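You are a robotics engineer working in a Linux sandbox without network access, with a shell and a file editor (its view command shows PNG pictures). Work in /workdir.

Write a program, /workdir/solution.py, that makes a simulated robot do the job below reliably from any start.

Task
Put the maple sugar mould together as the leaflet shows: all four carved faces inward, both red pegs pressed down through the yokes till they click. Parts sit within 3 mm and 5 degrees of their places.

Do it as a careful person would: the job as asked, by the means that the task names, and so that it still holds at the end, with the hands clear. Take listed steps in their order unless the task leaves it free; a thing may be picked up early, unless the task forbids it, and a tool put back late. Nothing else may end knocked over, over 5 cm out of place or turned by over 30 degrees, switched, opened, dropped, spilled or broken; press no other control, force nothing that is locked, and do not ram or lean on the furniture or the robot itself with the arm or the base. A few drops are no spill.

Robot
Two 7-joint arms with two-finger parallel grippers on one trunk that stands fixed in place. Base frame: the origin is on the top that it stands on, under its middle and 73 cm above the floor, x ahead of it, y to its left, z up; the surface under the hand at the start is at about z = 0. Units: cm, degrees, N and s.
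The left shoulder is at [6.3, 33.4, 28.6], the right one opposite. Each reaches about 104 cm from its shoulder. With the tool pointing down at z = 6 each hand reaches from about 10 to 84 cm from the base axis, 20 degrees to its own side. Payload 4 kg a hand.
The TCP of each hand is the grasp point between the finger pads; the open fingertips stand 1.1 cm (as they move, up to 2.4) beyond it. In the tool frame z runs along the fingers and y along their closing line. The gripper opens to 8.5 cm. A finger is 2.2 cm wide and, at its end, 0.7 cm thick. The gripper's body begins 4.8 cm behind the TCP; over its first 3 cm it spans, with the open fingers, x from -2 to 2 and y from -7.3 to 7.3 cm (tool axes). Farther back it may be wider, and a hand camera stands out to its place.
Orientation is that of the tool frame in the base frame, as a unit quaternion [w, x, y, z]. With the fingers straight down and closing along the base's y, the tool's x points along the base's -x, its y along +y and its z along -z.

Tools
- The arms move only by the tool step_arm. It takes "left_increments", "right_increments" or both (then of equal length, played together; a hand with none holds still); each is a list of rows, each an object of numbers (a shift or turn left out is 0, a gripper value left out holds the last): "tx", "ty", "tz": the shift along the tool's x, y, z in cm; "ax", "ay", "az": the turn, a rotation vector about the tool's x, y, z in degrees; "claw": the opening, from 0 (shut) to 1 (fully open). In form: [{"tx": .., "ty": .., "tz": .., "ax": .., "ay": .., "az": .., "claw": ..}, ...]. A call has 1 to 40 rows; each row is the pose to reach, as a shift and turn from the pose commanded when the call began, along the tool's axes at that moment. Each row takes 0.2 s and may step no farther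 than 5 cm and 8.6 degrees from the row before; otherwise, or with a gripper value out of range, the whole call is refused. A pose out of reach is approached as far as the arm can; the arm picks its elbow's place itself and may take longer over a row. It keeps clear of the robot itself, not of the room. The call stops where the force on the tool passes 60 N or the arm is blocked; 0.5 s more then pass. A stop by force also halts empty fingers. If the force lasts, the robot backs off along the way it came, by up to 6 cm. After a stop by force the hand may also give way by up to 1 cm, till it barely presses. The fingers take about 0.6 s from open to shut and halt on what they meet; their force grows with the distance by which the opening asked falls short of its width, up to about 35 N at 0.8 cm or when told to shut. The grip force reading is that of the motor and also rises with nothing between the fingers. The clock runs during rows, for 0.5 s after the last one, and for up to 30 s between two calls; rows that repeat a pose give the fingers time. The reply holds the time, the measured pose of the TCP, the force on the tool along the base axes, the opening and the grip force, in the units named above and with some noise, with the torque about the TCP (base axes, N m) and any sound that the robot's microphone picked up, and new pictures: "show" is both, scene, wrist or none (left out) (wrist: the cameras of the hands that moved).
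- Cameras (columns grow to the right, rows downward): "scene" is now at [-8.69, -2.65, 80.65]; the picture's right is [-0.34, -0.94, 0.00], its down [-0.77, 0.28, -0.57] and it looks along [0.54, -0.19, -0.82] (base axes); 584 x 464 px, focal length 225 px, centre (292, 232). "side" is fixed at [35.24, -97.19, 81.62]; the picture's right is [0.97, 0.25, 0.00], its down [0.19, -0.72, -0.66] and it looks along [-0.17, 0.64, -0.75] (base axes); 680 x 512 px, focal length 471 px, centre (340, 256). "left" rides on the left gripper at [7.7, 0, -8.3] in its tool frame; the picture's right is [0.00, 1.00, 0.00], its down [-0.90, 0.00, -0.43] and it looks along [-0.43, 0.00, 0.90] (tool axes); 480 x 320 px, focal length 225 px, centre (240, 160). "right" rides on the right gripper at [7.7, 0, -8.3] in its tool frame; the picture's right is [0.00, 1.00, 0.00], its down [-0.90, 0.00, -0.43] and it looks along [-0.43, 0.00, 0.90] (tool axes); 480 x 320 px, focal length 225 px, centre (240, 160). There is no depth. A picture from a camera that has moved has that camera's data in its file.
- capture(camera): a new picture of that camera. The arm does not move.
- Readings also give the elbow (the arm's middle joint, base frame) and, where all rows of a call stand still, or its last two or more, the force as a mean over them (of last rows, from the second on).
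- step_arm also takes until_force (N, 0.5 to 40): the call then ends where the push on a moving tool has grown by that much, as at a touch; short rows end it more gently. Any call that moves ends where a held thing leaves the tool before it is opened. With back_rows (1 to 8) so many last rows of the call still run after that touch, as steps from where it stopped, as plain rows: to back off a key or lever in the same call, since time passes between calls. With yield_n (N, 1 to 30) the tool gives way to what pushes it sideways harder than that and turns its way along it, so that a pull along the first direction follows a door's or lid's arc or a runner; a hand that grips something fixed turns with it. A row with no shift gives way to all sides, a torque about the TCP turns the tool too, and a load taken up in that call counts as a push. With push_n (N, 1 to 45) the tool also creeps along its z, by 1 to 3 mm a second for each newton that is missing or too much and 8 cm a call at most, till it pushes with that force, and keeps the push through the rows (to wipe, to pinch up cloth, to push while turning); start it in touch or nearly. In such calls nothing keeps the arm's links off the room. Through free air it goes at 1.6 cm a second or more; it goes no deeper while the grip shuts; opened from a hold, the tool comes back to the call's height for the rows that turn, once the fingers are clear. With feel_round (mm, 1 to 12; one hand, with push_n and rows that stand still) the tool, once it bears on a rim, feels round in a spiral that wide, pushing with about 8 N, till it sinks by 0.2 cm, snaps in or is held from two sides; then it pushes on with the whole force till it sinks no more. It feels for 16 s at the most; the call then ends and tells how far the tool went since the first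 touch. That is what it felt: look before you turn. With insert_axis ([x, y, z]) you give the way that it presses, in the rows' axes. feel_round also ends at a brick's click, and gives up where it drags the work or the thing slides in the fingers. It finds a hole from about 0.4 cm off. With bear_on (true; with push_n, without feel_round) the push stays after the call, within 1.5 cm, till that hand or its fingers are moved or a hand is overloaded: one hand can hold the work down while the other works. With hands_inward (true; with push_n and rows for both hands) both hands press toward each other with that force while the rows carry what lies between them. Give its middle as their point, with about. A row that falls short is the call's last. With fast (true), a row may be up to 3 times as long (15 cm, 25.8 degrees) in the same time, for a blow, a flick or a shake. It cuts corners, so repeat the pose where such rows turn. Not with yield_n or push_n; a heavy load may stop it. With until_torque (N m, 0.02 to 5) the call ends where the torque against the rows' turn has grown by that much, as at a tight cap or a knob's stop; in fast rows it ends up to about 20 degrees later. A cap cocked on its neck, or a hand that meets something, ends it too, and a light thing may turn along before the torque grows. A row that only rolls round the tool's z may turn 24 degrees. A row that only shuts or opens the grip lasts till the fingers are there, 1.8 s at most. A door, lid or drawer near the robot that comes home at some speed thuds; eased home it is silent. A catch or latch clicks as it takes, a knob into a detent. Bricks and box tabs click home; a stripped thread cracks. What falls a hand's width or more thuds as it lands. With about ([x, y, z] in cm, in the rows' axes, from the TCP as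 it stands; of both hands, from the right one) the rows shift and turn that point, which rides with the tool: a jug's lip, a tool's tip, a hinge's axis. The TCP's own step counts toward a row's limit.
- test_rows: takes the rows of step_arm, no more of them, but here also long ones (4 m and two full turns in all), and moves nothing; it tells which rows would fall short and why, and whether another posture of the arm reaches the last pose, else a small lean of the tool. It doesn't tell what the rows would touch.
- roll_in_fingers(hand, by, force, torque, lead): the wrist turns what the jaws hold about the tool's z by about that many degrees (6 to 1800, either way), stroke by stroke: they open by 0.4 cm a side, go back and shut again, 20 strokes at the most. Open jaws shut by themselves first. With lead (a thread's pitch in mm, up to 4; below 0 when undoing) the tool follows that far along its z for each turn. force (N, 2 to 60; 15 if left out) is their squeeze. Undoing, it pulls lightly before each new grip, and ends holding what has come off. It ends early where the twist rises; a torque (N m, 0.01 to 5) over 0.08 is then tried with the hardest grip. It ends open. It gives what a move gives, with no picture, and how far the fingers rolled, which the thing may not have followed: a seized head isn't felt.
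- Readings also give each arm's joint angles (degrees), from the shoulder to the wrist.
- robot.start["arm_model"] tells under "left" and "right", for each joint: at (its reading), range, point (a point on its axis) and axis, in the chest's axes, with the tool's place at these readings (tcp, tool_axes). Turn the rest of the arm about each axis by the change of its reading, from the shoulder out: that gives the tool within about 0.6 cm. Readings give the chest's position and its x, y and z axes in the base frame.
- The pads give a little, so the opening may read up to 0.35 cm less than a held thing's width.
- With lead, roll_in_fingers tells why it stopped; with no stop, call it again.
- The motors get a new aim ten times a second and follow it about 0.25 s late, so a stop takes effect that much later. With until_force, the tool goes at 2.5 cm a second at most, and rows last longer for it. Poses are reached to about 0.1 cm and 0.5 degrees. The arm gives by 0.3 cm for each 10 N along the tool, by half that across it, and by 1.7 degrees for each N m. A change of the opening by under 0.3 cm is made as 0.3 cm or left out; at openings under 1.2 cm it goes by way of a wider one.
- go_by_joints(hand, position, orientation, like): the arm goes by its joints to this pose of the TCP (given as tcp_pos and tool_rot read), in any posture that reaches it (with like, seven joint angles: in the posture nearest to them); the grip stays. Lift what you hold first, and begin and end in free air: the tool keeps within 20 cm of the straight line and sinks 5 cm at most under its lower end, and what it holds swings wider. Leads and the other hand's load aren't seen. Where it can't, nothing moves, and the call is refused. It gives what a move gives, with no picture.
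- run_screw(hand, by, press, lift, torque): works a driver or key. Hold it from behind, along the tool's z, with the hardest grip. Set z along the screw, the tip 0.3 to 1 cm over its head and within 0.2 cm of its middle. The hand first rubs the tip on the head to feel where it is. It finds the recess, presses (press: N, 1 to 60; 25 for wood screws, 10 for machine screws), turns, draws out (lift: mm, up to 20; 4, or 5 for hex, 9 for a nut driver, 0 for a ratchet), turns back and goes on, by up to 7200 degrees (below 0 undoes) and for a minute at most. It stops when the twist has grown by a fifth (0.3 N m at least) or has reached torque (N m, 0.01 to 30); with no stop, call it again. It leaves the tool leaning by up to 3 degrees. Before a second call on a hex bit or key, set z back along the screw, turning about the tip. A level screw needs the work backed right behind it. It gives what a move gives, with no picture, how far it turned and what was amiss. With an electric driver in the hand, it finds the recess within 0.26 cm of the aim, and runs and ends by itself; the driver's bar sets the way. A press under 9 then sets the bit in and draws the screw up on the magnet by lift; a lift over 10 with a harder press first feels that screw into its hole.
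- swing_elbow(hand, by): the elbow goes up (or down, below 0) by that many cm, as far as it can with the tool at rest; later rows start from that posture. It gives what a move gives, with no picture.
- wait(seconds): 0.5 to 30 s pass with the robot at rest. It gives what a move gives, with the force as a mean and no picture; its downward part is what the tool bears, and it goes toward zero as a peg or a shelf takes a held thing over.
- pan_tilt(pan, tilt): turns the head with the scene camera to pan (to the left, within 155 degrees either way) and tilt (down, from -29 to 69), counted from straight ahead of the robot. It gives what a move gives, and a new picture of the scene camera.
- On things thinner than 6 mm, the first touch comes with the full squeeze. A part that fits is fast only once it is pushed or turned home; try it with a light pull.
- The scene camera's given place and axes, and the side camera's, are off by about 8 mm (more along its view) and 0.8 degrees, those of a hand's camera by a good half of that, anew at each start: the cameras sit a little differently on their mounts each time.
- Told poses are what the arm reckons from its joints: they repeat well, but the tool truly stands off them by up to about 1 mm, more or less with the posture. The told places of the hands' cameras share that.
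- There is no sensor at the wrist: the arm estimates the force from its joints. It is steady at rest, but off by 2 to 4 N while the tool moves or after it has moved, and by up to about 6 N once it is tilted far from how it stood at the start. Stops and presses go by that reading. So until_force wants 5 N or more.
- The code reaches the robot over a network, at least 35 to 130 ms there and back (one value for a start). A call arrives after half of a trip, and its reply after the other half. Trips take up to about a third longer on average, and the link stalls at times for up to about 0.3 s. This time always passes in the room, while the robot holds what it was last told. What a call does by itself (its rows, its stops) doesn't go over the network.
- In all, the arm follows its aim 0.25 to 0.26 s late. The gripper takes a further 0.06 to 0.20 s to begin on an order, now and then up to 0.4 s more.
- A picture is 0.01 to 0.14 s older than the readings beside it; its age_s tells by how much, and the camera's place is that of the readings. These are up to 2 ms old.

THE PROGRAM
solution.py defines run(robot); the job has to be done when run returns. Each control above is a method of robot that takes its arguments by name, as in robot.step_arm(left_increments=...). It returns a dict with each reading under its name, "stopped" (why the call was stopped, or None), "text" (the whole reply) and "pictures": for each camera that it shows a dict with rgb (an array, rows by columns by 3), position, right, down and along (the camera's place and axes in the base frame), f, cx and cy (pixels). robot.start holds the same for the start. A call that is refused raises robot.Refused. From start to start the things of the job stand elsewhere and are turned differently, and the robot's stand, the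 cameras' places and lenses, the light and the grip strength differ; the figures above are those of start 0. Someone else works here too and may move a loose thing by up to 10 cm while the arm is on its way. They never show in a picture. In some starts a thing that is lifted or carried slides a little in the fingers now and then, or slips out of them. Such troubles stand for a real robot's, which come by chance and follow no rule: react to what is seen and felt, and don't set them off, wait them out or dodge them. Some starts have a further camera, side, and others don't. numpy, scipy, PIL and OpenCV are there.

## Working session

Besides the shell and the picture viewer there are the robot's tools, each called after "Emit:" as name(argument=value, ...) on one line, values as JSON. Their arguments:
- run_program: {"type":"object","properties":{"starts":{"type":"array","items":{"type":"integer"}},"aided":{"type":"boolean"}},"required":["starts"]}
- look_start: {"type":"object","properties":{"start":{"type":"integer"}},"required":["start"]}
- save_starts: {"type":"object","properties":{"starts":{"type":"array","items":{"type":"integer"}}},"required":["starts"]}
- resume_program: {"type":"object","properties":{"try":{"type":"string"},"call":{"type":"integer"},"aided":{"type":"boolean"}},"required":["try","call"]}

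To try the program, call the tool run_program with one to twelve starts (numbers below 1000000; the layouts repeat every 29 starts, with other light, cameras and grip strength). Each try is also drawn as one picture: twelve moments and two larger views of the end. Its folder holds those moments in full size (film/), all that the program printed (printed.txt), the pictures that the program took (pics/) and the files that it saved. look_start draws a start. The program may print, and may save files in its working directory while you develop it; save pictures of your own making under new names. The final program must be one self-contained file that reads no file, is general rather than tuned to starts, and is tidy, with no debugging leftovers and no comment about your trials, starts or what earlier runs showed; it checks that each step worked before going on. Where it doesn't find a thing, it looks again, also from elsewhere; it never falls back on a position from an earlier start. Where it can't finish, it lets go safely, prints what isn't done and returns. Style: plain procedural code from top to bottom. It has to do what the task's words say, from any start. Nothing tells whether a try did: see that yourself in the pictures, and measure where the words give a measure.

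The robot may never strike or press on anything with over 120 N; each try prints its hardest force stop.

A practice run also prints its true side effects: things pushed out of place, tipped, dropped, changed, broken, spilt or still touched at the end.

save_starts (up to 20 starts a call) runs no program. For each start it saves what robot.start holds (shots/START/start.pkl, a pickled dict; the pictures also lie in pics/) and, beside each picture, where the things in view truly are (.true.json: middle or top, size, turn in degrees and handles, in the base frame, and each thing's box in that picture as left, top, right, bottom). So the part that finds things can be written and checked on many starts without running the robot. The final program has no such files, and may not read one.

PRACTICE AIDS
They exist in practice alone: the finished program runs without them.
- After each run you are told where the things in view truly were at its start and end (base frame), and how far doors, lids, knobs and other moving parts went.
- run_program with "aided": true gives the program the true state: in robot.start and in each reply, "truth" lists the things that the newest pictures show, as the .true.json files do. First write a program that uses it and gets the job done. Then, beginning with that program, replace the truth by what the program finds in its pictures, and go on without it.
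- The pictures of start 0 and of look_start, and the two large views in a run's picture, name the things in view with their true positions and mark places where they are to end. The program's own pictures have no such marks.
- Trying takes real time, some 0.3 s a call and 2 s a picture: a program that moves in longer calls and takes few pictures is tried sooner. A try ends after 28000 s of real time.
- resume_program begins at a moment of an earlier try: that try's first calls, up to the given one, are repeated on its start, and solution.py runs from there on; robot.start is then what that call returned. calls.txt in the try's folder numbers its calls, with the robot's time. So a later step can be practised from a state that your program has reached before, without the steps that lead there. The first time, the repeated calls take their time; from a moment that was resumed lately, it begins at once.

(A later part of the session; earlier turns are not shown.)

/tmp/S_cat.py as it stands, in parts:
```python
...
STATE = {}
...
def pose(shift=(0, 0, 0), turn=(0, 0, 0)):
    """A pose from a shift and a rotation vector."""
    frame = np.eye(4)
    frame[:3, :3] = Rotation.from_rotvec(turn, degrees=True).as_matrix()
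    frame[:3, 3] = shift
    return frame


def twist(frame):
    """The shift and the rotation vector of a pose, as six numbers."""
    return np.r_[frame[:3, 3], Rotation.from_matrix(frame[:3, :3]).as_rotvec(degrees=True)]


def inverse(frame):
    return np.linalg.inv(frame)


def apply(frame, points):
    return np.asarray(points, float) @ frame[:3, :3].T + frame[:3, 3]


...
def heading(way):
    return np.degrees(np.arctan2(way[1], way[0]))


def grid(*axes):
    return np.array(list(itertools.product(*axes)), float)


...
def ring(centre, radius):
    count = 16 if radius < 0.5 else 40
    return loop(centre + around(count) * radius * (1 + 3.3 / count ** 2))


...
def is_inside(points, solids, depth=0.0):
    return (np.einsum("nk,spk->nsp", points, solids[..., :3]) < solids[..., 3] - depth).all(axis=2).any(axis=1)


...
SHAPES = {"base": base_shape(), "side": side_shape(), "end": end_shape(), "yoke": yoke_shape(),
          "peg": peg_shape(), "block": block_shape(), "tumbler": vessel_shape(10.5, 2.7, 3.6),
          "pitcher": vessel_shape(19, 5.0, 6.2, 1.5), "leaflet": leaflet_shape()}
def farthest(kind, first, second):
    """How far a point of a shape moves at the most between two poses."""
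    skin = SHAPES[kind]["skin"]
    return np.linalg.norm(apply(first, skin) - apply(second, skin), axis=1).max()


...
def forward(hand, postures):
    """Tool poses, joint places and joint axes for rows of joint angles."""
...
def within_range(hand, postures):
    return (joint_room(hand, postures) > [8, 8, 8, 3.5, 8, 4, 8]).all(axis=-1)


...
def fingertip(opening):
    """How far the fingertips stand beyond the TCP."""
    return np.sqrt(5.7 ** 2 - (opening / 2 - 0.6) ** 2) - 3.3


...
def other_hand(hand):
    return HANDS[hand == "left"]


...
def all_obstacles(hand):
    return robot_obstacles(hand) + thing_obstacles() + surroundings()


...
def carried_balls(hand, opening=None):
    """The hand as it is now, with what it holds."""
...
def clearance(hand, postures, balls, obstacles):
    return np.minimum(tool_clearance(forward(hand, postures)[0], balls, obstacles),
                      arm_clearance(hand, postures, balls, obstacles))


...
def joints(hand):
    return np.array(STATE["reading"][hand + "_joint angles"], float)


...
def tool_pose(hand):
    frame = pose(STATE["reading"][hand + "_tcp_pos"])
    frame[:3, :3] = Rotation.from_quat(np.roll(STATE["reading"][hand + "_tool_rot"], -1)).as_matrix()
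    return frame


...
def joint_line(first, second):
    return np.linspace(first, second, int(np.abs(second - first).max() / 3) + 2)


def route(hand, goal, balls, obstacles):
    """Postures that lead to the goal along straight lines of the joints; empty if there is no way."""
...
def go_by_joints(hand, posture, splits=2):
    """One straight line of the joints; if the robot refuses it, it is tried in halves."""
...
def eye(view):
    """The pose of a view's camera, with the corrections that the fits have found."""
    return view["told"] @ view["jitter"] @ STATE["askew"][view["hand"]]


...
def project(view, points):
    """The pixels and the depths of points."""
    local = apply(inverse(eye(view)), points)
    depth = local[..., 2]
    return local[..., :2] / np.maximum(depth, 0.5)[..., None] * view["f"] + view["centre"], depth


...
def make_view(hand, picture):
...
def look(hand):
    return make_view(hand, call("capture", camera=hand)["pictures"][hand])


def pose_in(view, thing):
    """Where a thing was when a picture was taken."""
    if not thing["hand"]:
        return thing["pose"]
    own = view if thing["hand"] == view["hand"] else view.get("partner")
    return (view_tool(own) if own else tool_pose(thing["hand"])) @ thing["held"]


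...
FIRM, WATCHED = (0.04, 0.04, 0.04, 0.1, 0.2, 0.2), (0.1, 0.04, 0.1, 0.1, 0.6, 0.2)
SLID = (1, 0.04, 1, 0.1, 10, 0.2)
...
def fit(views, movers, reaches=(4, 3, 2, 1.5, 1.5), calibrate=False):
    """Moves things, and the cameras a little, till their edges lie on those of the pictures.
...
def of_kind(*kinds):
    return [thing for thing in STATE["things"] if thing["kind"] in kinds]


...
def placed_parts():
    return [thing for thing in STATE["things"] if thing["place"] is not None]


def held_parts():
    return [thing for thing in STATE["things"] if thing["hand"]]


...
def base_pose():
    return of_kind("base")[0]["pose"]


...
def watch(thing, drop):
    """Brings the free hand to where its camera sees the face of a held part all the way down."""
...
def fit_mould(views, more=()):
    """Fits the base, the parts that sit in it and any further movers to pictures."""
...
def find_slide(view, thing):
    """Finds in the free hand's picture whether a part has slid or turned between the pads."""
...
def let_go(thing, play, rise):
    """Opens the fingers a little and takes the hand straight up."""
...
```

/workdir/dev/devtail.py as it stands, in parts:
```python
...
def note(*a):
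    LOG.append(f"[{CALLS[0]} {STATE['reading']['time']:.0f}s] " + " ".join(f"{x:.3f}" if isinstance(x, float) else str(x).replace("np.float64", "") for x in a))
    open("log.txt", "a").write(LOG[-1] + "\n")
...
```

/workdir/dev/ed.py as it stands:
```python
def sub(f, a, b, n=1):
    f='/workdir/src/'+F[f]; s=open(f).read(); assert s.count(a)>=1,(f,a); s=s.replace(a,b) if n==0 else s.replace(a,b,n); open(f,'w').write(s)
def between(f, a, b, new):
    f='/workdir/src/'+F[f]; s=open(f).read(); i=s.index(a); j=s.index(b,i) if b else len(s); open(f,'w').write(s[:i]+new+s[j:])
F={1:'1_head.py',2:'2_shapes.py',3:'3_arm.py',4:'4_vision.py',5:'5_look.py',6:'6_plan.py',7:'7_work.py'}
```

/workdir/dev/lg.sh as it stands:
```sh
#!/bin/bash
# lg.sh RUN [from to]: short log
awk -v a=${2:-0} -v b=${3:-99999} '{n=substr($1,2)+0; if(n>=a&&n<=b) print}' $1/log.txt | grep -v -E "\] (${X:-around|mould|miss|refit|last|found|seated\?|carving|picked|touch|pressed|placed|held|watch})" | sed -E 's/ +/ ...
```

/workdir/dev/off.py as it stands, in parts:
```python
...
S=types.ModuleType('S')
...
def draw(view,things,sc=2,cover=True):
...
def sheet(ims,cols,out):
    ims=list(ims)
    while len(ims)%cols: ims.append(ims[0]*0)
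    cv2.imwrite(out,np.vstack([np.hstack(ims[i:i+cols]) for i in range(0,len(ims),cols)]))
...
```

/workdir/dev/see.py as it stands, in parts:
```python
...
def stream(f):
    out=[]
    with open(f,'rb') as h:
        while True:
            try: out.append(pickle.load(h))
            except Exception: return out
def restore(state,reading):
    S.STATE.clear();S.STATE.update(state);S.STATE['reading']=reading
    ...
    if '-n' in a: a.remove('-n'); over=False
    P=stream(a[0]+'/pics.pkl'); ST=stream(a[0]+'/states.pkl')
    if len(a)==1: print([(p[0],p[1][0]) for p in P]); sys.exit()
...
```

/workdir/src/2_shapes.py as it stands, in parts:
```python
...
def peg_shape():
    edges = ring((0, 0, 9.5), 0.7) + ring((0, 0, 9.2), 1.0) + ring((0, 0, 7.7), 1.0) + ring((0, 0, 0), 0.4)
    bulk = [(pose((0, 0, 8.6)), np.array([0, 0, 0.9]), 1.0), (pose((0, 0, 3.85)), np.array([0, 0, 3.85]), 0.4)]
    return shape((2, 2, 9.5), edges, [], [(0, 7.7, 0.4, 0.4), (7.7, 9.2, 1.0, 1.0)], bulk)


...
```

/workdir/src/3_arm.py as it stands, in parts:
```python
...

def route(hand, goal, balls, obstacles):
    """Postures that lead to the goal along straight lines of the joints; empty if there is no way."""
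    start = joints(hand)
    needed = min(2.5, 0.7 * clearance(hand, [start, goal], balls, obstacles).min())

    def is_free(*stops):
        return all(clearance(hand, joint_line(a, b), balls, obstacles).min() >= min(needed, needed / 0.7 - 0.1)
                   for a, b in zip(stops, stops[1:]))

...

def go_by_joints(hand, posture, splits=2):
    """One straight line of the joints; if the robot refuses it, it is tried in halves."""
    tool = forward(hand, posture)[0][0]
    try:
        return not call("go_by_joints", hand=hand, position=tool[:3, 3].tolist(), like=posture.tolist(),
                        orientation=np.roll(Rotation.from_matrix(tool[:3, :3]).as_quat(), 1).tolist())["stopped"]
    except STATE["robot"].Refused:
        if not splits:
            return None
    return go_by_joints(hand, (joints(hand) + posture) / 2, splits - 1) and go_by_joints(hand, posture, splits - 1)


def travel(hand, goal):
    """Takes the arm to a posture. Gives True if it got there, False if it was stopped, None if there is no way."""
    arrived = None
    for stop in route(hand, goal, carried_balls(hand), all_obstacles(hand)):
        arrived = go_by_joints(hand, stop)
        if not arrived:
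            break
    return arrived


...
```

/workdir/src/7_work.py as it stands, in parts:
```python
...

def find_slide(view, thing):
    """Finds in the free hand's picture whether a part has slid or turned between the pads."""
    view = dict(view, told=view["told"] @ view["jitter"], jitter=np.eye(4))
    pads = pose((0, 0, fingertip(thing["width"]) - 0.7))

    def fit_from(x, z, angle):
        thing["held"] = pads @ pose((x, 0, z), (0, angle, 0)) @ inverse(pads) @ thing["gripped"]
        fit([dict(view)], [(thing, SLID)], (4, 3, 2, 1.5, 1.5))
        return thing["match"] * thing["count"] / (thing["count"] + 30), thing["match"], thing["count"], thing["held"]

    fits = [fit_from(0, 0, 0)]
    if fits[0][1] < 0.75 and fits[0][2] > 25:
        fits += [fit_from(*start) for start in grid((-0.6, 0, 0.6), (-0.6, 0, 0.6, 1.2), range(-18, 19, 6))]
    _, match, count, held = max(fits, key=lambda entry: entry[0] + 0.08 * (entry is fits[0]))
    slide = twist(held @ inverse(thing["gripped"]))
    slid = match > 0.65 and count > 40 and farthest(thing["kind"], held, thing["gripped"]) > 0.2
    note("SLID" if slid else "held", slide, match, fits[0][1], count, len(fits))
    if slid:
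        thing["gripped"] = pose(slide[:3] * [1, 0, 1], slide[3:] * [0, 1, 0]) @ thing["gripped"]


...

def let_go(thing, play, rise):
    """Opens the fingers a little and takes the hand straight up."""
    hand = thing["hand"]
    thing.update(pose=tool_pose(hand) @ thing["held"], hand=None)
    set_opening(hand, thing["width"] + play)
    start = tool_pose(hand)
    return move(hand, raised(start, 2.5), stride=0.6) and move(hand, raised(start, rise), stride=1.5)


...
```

```bash
cd /workdir && python3 dev/see.py runs/010_start3 215 217 434 -s 1.2 -c 3 && cp /tmp/a.png /tmp/b.png && X=zzz W=150 dev/lg.sh runs/010_start24 243 306 | grep "found yoke"; python3 dev/see.py runs/010_start24 254 264 272 297 299 301 -s 1.2 -c 3 && python3 -c "
import cv2,numpy as np
cv2.imwrite('/tmp/a.png',np.vstack([cv2.imread('/tmp/b.png'),cv2.imread('/tmp/a.png')]))"; X="around|miss|mould" W=170 dev/lg.sh runs/010_start3 410 426
```

```text
[279 662s] found yoke [((0.9), 713, [42.6, 15.7, 0.0, -0.0, 0.0, -98.4])]
[306 754s] found yoke [((0.88), 848, [42.6, 15.8, 0.0, -0.0, 0.0, -98.4])]
[412 980s] SLID [ 0.323 -0.001 -0.155 0.001 -1.39 -0.001] 0.893 0.893 70.000 1
[415 982s] SLID [-0.21 -0.001 -0.084 0.001 1.512 -0.001] 0.904 0.904 68.000 1
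[418 983s] SLID [ 0.109 -0.002 0.849 0.001 0.895 -0.001] 0.902 0.732 69.500 85
[419 986s] last [-0.001 -0.058 0.017 0.036 0.021 -0.037]
[423 994s] held [ 0. -0. 0. -0. -0. 0.] 0.000 0.000 0.000 1
[423 994s] down 0 [ 0.031 0.069 -0.129 0.014 -0.311 0.068] [-1.1 -2.2 -0.6]
```

View /tmp/a.png

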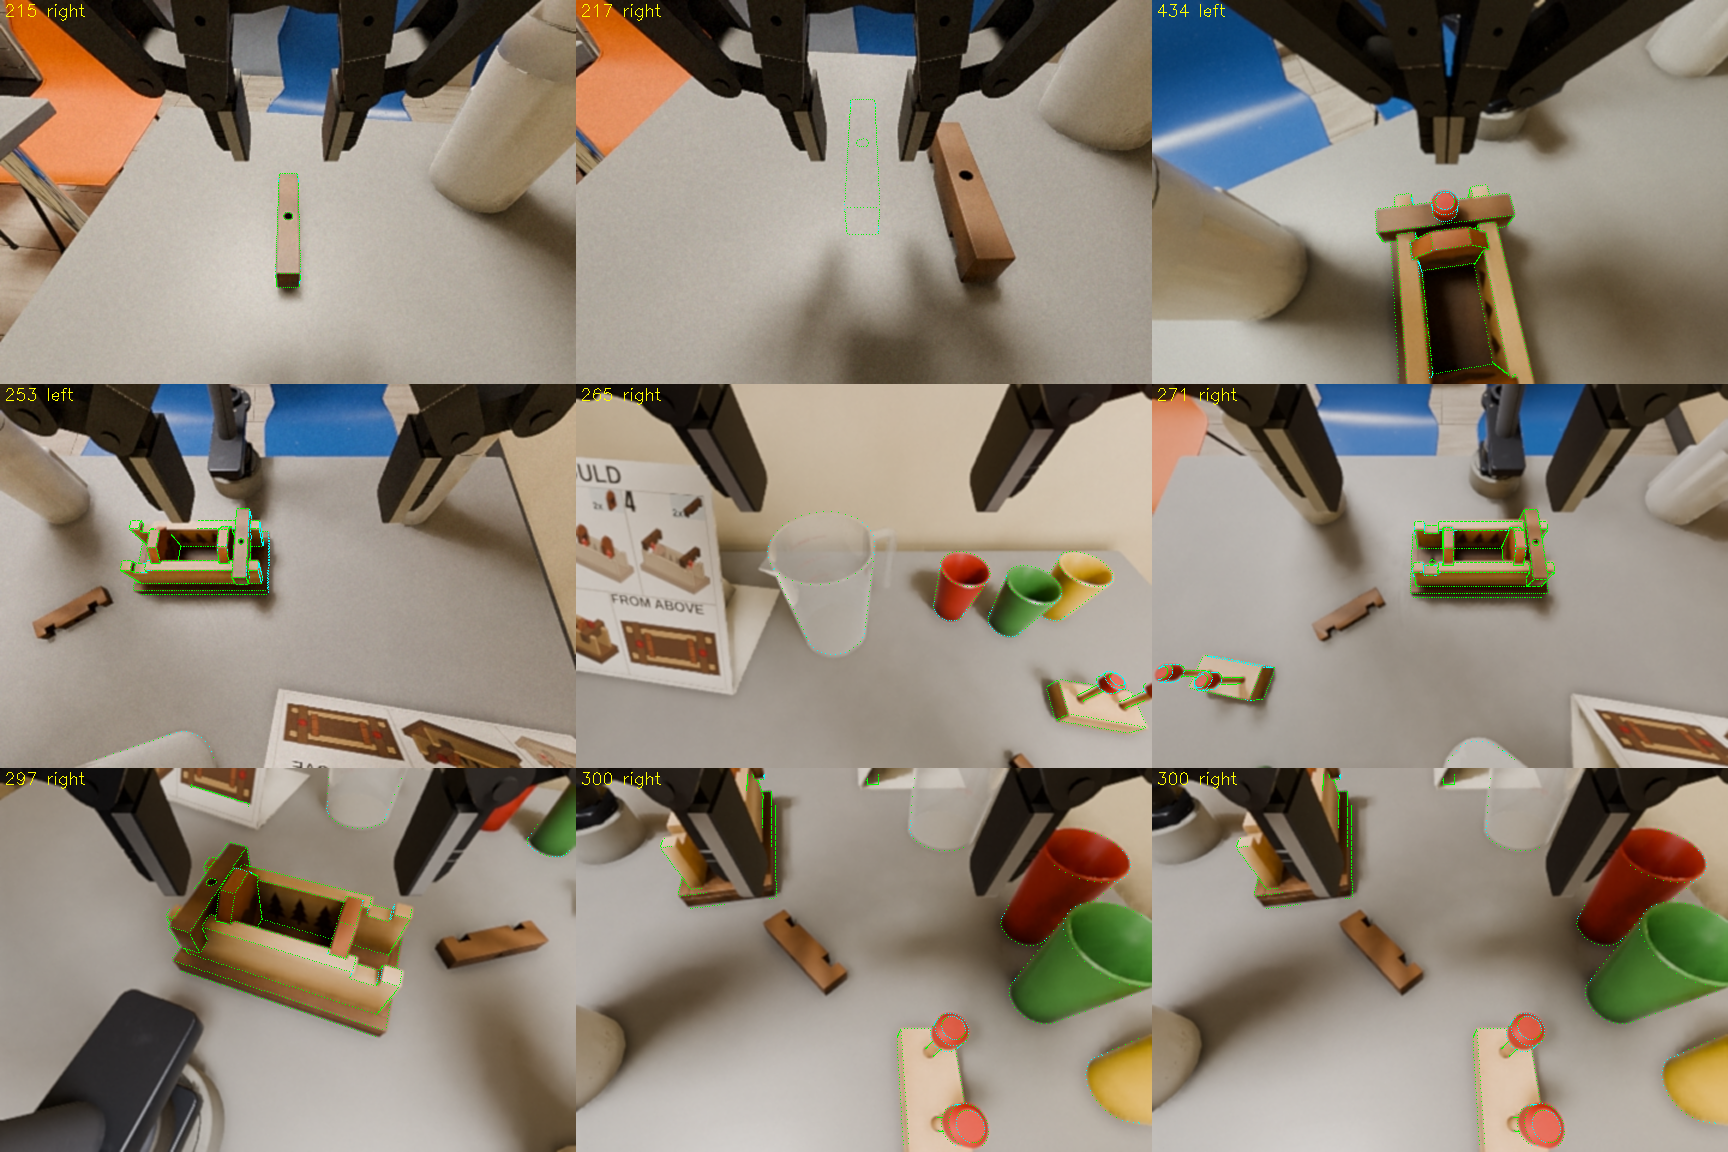

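```bash
cd /workdir && X="around|miss|mould|found (side|block|end|yoke)|seated" W=120 dev/lg.sh runs/010_start3 444 530; python3 - <<'EOF'
import sys; sys.path.insert(0,'dev')
from see import *
ims=[]
for run,calls in (('runs/010_start3',(411,412,415,418)),('runs/010_start27',(524,525,528,531))):
    P=stream(run+'/pics.pkl');ST=stream(run+'/states.pkl')
    for c in calls:
        n,hand,pic,reading,state=min(P,key=lambda p:abs(p[0]-c)); restore(ST[n],reading); v=S.make_view(hand,pic)
        t=S.held_parts()[0]; u=S.project(v,S.apply(S.pose_in(v,t),[(0,0,4.7)]))[0][0]
        h=45 if hand!=t['hand'] else 90; sc=4.5*45/h
        im=draw(v,[t],sc=sc,cover=False)[::-1,::-1]
        cx,cy=((u+.5)*sc).astype(int); pad=cv2.copyMakeBorder(im,300,300,300,300,0)
        ims.append(pad[cy+300-230:cy+300+230,cx+300-180:cx+300+180][::-1,::-1].copy()); cv2.putText(ims[-1],str(n),(4,16),0,.55,(0,255,255),1)
sheet(ims,4,'/tmp/a.png')
EOF
```

```text
[480 1144s] found peg [ 26.424 -20.966 10.022] [ 26.551 -20.735 1.31 -0.091 -0.05 -22.597] 0.000
[480 1144s] found peg [ 12.769 -15.104 10.671] [ 12.703 -14.971 2.071 -0.091 -0.05 -22.597] 0.000
[499 1215s] found peg [ 26.464 -20.941 10.029] [ 26.565 -20.722 1.304 -0.091 -0.041 -22.628] 0.000
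[499 1215s] found peg [ 12.786 -15.078 10.67 ] [ 12.72 -14.951 2.07 -0.091 -0.041 -22.628] 0.000
[505 1240s] STOP row 13 (left hand)
[505 1240s] touch 0.917 [0. 0.8 0.9]
[506 1246s] STOP row 25 (left hand)
[506 1246s] pressed 0.827 [0. 1.4 0.1] False ['right_elbow', "left joints allow a turn about the tool's z of", 'chest po
[508 1249s] STOP row 9 (left hand)
[508 1249s] touch 0.747 [0.7 0.9 0. ]
[510 1256s] SOUND heard: snap
[510 1256s] pressed 0.057 [-2.1 10.9 38.5] True ['right_elbow', "left joints allow a turn about the tool's z of", 'chest
[527 1328s] cpu 137.862
```

View /tmp/a.png

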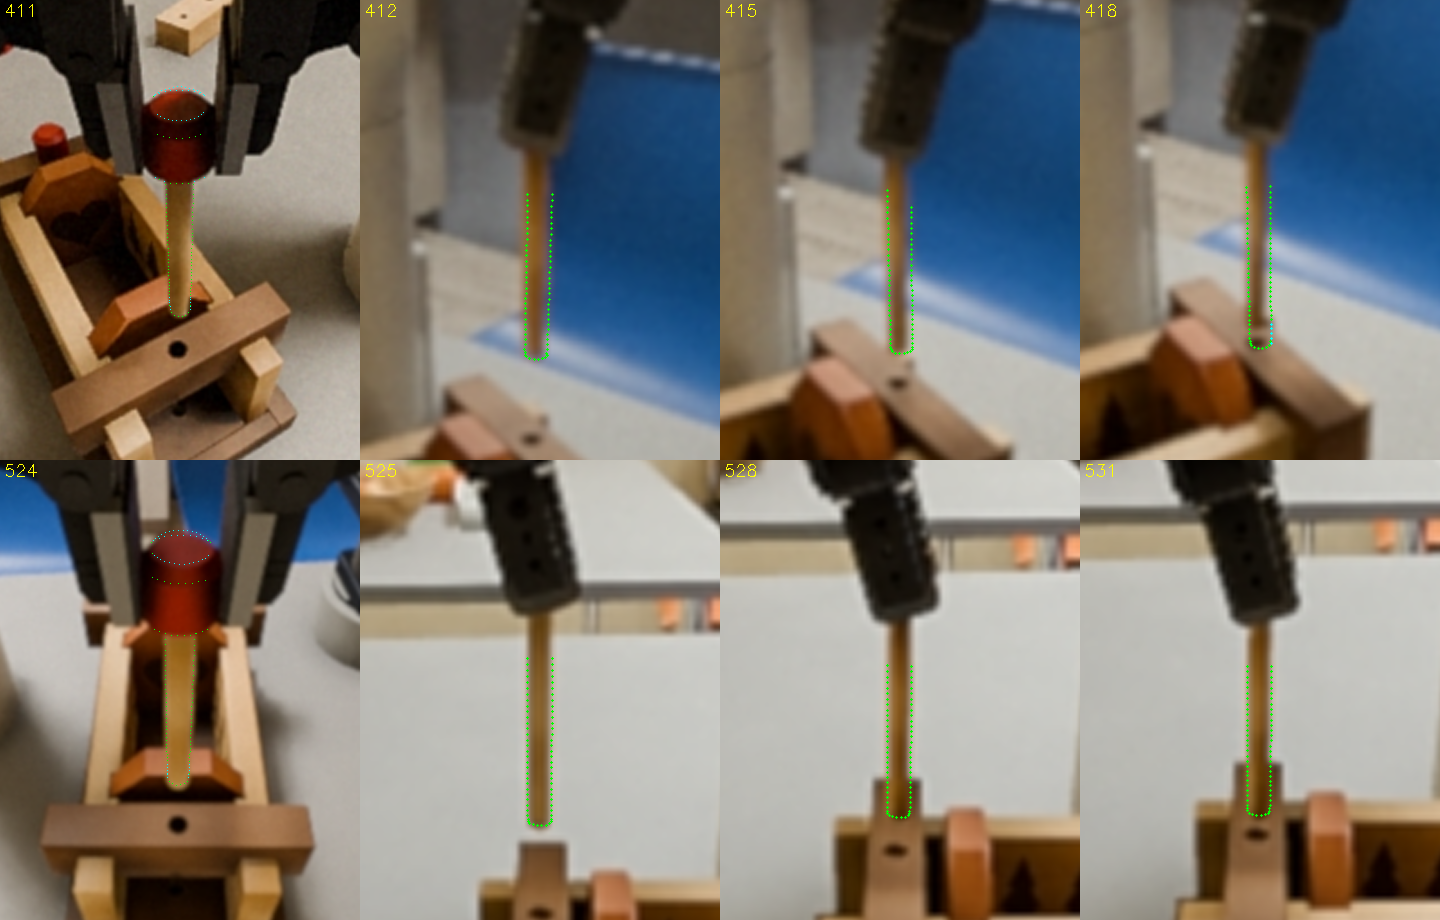

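```bash
cd /workdir/dev && python3 - <<'EOF'
from ed import *
sub(2,'''ring((0, 0, 7.7), 1.0) + ring((0, 0, 0), 0.4)''','''ring((0, 0, 7.7), 1.0) + ring((0, 0, 0.12), 0.27)''')
sub(2,'''[(0, 7.7, 0.4, 0.4), (7.7''','''[(0.35, 7.7, 0.4, 0.4), (7.7''')
between(7,'def find_slide(','def let_go(','''def find_slide(views, thing):
    """Finds whether a part has slid or turned between the pads."""
    pads = pose((0, 0, fingertip(thing["width"]) - 0.7))

    def fit_from(x, z, angle):
        thing["held"] = pads @ pose((x, 0, z), (0, angle, 0)) @ inverse(pads) @ thing["gripped"]
        fit([dict(view, told=view["told"] @ view["jitter"], jitter=np.eye(4)) for view in views], [(thing, SLID)])
        skin = apply(pose_in(views[0], thing), SHAPES[thing["kind"]]["skin"])
        is_free = not any(is_inside(apply(inverse(part["pose"]), skin), SHAPES[part["kind"]]["solids"], 0.25).any()
                          for part in of_kind("base") + placed_parts())
        return is_free * thing["match"] * thing["count"] / (thing["count"] + 30), thing["count"], thing["held"]

    fits = [fit_from(0, 0, 0)]
    if thing["match"] < 0.72:
        fits += [fit_from(*start) for start in grid((-0.6, 0, 0.6), (-0.6, 0, 0.6, 1.2), range(-18, 19, 6))]
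    merit, count, held = max(fits, key=lambda entry: entry[0] + 0.06 * (entry is fits[0]))
    slide = twist(held @ inverse(thing["gripped"]))
    slid = merit > 0.45 and farthest(thing["kind"], held, thing["gripped"]) > 0.2
    note("SLID" if slid else "held", slide, merit, fits[0][0], count, len(fits))
    if slid:
        thing["gripped"] = pose(slide[:3] * [1, 0, 1], slide[3:] * [0, 1, 0]) @ thing["gripped"]


def look_at_held(thing, may_slide=True):
    """The working hand's picture, after the part and the mould were fitted to it and to the watching hand's."""
    views = [look(thing["hand"])]
    if thing["watched"]:
        views.append(dict(look(other_hand(thing["hand"])), partner=views[0]))
    if may_slide:
        fit_mould(views)
        find_slide(views, thing)
    thing["held"] = thing["gripped"]
    fit_mould(views, [(thing, WATCHED if thing["watched"] else FIRM)])
    return views[0]


''')
EOF
cat > replay.py <<'EOF'
# replay.py RUN... : runs look_at_held over the recorded pictures of held parts
import sys; sys.path.insert(0,'/workdir/dev')
from see import *
import copy,os
out=[]
S.note=lambda *a: out.append(a)
for run in sys.argv[1:]:
    P=stream(run+'/pics.pkl'); grip=None; line=''
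    for i,(n,hand,pic,reading,state) in enumerate(P):
        held=[t for t in state['things'] if t['hand']]
        if not held:
            if line: print(line); line=''
            grip=None; continue
        if held[0]['hand']!=hand: continue
        restore(copy.deepcopy(state),reading); t=S.held_parts()[0]
        pair=i+1<len(P) and P[i+1][0]==n+1 and P[i+1][1]!=hand
        t['watched']=pair and not os.environ.get('OWN')
        if grip is None: grip=t['gripped']; first=grip; line=f'{run[5:]} {t["kind"]}:'
        t['gripped']=grip; t['held']=grip
        pics={hand:pic}
        if pair: pics[P[i+1][1]]=P[i+1][2]
        S.look=lambda h:S.make_view(h,pics[h])
        z=(S.tool_pose(hand)@grip)[2,3]; deep={'end':(2,6),'peg':(1,7)}.get(t['kind'],(0,0)); near=np.linalg.norm(S.tool_pose(hand)[:2,3]-S.base_pose()[:2,3])<14
        if near and z<deep[1]: line+=' _'; continue
        out.clear(); S.look_at_held(t); grip=t['gripped']; a=out[0]
        line+=(f' [{n}]({a[1][0]:.2f},{a[1][2]:.2f},{a[1][4]:.1f})m{a[2]:.2f}/{a[3]:.2f}' if a[0]=='SLID' else f' {a[2]*10:.0f}')+('' if pair else 'u')
    if line: print(line)
EOF
cd ..; export OMP_NUM_THREADS=1; (python3 dev/replay.py runs/010_start{2,27,24} > /tmp/r1 & python3 dev/replay.py runs/010_start{0,1,3} runs/009_start{24,11} > /tmp/r2; wait); cat /tmp/r1 /tmp/r2 | cut -c1-330
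```

```text
010_start2 side: 9 8 9 8
010_start2 side: [106](-0.08,0.32,2.4)m0.62/0.44u 7u 7u 6u 7u 7u 6u 6u 7u 7u 7u 7u 6u 7u 7u 7u 7u 7u 7u 7u 7u 6u 7u 7u 7u 7u 7u 7u 7u 7u 7u 7u 7u 6u 7u 7u 7u 7u 7u 7u 7u 7u 7u 7u 7u 7u 7u 7u 7u 7u 7u 7u 7u 7u 7u 7u 7u [240](0.04,-0.08,-1.0)m0.58/0.58u [242](0.11,0.06,-1.6)m0.70/0.70u 7u 7u 7u 7u 6u 7u 7u [265](-0.05,0.33,3.6)m0.
010_start2 side: 9 8 9 9
010_start2 end: 7 7 7 _
010_start2 end: [357](0.40,0.06,-0.3)m0.64/0.64 7 7 _ 7 7 _
010_start2 yoke: 7 7 8 7 7 8 7
010_start2 yoke: 7 7 7 7
010_start2 peg: 8 8 7 _
010_start2 peg: [519](0.27,0.03,-3.0)m0.54/0.54u [521](-0.19,0.28,0.5)m0.51/0.51u [523](-0.29,0.10,5.9)m0.59/0.52u [526](0.30,-0.09,-5.6)m0.59/0.59u 5u 5u _
010_start27 side: 8 8 8 8
010_start27 side: 7 7 7 [113](-0.02,-0.11,2.0)m0.66/0.66 8 8 8
010_start27 end: [146](0.21,-0.26,-0.7)m0.63/0.57 6 7 _
010_start27 end: 8 7 7 _
010_start27 yoke: 8 6 6 7
010_start27 yoke: [251](0.29,-0.38,0.3)m0.72/0.72 8 8 [262](0.17,-0.03,-4.2)m0.79/0.79 8 8 8 8 8 8 8 8 8 8 8 8 8 8 8 8 8 8 8 8 8 8 8 8 8 8 8 8 [363](-0.22,0.20,-0.3)m0.69/0.69u 7u
010_start27 yoke: 5u 5 6 6 7 7 6 7 7 [418](0.02,-0.03,-0.9)m0.58/0.58 7 7 6 7 7 6 7 7 6 7 7
010_start27 peg: [524](0.11,-0.14,1.2)m0.56/0.56 5 6 _
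010_start27 peg: [566](0.21,-0.14,0.6)m0.63/0.57 6 6 _
010_start24 side: [75](-0.01,-0.06,-1.0)m0.64/0.64u 6u 6u 7u
010_start24 side: 8 8 8 8
010_start24 end: [136](0.11,-0.19,0.2)m0.62/0.62 7 6 _
010_start24 end: [169](0.12,-0.16,-0.2)m0.72/0.72 7 7 _ 7 7 _
010_start24 yoke: 7 7 7 7
010_start0 side: 9 9 9 9
010_start0 side: 7u 7u 7u 7u
010_start0 end: 8 7 7 _
010_start0 end: 7 [165](0.18,-0.05,-1.1)m0.72/0.72 7 _
010_start0 yoke: 7 7 7 7
010_start0 yoke: 8 8 7 8
010_start0 peg: 6 7 7 7 7 7 _
010_start0 peg: 7 7 7 _
010_start1 side: 8 8 8 7
010_start1 side: 8 8 9 [115](0.20,0.58,0.1)m0.82/0.39
010_start1 end: 7 7 7 _
010_start1 end: [171](0.57,0.33,-1.9)m0.71/0.50 7 6 _ 7 7 _
010_start1 yoke: [216](0.15,-0.02,-0.7)m0.59/0.49 5 5 5
010_start3 side: 8 8 8 8
010_start3 side: [99](-0.00,0.24,-0.5)m0.78/0.78 8 8 8
010_start3 end: 6u 6u 5u _
010_start3 end: 8 8 8 _
010_start3 yoke: 7 6 7 7
010_start3 yoke: [288](-0.21,0.26,-0.6)m0.50/0.50u [290](0.15,-0.18,0.3)m0.53/0.53u 5u 6u 5u 6u 6u
010_start3 yoke: [324](0.07,-0.03,1.1)m0.76/0.76 8 8 8
010_start3 peg: 8 7 6 _ 7 [375](-0.26,0.23,2.0)m0.62/0.62 _
010_start3 peg: [411](0.26,-0.28,-1.2)m0.63/0.57 [414](-0.14,0.20,1.4)m0.70/0.70 7 _
009_start24 side: 6u 6u 6u 6u
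009_start24 side: 8 8 8 [104](0.02,0.09,0.7)m0.79/0.79
009_start24 end: [125](0.26,1.70,-0.1)m0.54/0.31 6 6 _ 7 7 _ 6 7 _
009_start24 end: [178](0.16,-0.17,-0.3)m0.58/0.58 7 7 _ 7 7 _ 7 7 _ 7 7 _ 7 6 _ 7 7 _ 6 7 _ [258](0.06,0.43,0.0)m0.64/0.56 7 _ 5u 6 7 7 _
009_start24 yoke: 6 8 7 7
009_start24 yoke: 7 8 8 8
009_start24 peg: [369](-0.07,0.06,1.9)m0.52/0.52 5 5 _
009_start24 peg: 7 7 6 _
009_start11 side: 8 7 9 8
009_start11 side: 9 9 8 [112](-0.07,0.02,2.2)m0.85/0.85 9 9 8
009_start11 end: 7 7 7 _
009_start11 end: [314](0.24,0.30,-0.9)m0.63/0.11u
009_start11 end: [343](0.18,-0.14,-0.2)m0.79/0.79 8 7 _
009_start11 yoke: 7 8 8 8
009_start11 yoke: [408](-0.15,0.02,4.7)m0.83/0.83 8 8 [419](0.18,-0.09,-5.5)m0.69/0.69 8 8 7
009_start11 peg: 6 7 7 _ 7 7 _ 7 7 _ 7 7 _
009_start11 peg: 6 6 7 _
```

```bash
cd /workdir/dev && python3 - <<'EOF'
from ed import *
between(3,'def route(','def go_by_joints(','''def route(hand, goal):
    """Postures that lead to the goal along straight lines of the joints; empty if there is no way.

    Two trees of such lines grow from the start and from the goal till they meet.
    """
    balls, obstacles, ends = carried_balls(hand), all_obstacles(hand), np.array([joints(hand), goal])
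    room = clearance(hand, ends, balls, obstacles)

    def advance(first, second):
        line = joint_line(first, second)
        needed = np.minimum(2.5, (room - 0.3 + 0.05 * np.abs(line[:, None] - ends).max(axis=2)).min(axis=1))
        blocked = np.flatnonzero(clearance(hand, line, balls, obstacles) < needed)
        return (line[max(blocked[0] - 2, 0)], False) if len(blocked) else (second, True)

    if advance(*ends)[1]:
        return [goal]
    random = np.random.default_rng(0)
    aims = ends[0] + np.clip(random.normal(0.5, 0.5, (900, 1)), 0, 1) * (goal - ends[0]) \\
        + random.normal(size=(900, 7)) * [30, 20, 20, 25, 20, 25, 40] * np.linspace(0.3, 1.3, 900)[:, None]
    aims = aims[within_range(hand, aims) & (forward(hand, aims)[0][:, 2, 2] < -0.3)]
    trees = [[[end]] for end in ends]
    for number, aim in enumerate(aims[clearance(hand, aims, balls, obstacles) > 5][:200]):
        for tree in trees[::(-1) ** number]:
            branch = min(tree, key=lambda branch: np.linalg.norm(branch[-1] - aim))
            aim, arrived = advance(branch[-1], aim)
            tree.append(branch + [aim])
        if arrived:
            stops, kept = trees[0][-1] + trees[1][-1][-2::-1], [0]
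            while kept[-1] < len(stops) - 1:
                kept.append(next(k for k in range(len(stops) - 1, 0, -1)
                                 if k == kept[-1] + 1 or advance(stops[kept[-1]], stops[k])[1]))
            return [stops[k] for k in kept[1:]]
    return []


''')
sub(3,'route(hand, goal, carried_balls(hand), all_obstacles(hand))','route(hand, goal)')
EOF
cat > /tmp/w.py <<'EOF'
import sys; sys.path.insert(0,'/workdir/dev')
from see import *
import copy,re
S.note=lambda *a:print('  ',*a)
def fake_travel(hand,goal):
    t0=time.time(); r=S.route(hand,goal); 
    if r:
        qs=[S.joints(hand)]+r; L=np.concatenate([S.joint_line(a,b) for a,b in zip(qs,qs[1:])]); T=S.forward(hand,L)[0]
        print('   route',len(r),'len',len(L)*3,'direct',int(np.abs(goal-S.joints(hand)).max()),'z',T[:,2,3].min().round(),T[:,2,3].max().round(),f'{time.time()-t0:.1f}s')
    else: print('   none',f'{time.time()-t0:.1f}s')
    return bool(r) or None
S.travel=fake_travel; S.set_opening=lambda h,o:S.STATE['reading'].update({h+'_width':o})
for run in sys.argv[1:]:
    P=stream(run+'/pics.pkl'); prev=False
    for i,(n,hand,pic,reading,state) in enumerate(P):
        held=[t for t in state['things'] if t['hand']==hand]
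        if held and not prev and not held[0]['watched']:
            restore(copy.deepcopy(state),dict(reading)); t=S.held_parts()[0]
            print(run,n,t['kind'],hand,S.tool_pose(hand)[:3,3],round(S.heading(S.tool_pose(hand)[:3,1])))
            S.watch(t,10)
        prev=any(t['hand'] for t in state['things'])
P=stream('runs/010_start1/pics.pkl');ST=stream('runs/010_start1/states.pkl')
p=P[-1];restore(ST[p[0]],p[3]);S.STATE['reading']['right_width']=3.6
for h in S.HANDS: fake_travel(h,S.STATE['park'][h])
EOF
cd ..; OMP_NUM_THREADS=1 python3 /tmp/w.py runs/010_start{2,24,0,3,27}
```

```text
runs/010_start2 106 side right [15.68  9.41 18.53] -19
   watch 6 141.73083092602033
   none 0.9s
   none 1.1s
   none 1.3s
   none 1.0s
runs/010_start2 519 peg right [20.1 12.1 22.8] -20
   watch 2 152.82167366952703
   none 1.8s
   none 1.5s
runs/010_start24 75 side right [22.05 -4.22 18.81] 0
   watch 3 119.47152570759441
   none 2.1s
   none 1.8s
   none 2.4s
runs/010_start0 104 side right [18.14 -8.15 18.8 ] 1
   watch 1 183.31473941837157
   none 2.1s
runs/010_start3 131 end right [ 15.15 -15.5   19.85] -23
   watch 6 164.93330706539447
   none 2.0s
   none 2.1s
   none 2.1s
   none 1.8s
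runs/010_start3 288 yoke right [14.94 -9.48 15.62] -23
   watch 9 142.01057848859443
   none 2.1s
   route 2 len 93 direct 83 z 34.0 46.0 0.2s
runs/010_start27 388 yoke left [ 20.71 -24.06  15.8 ] 176
   watch 7 131.22235641415267
   none 0.8s
   route 2 len 108 direct 87 z 22.0 35.0 0.3s
   route 3 len 213 direct 198 z 14.0 35.0 1.1s
   route 2 len 114 direct 81 z 25.0 41.0 1.0s
```

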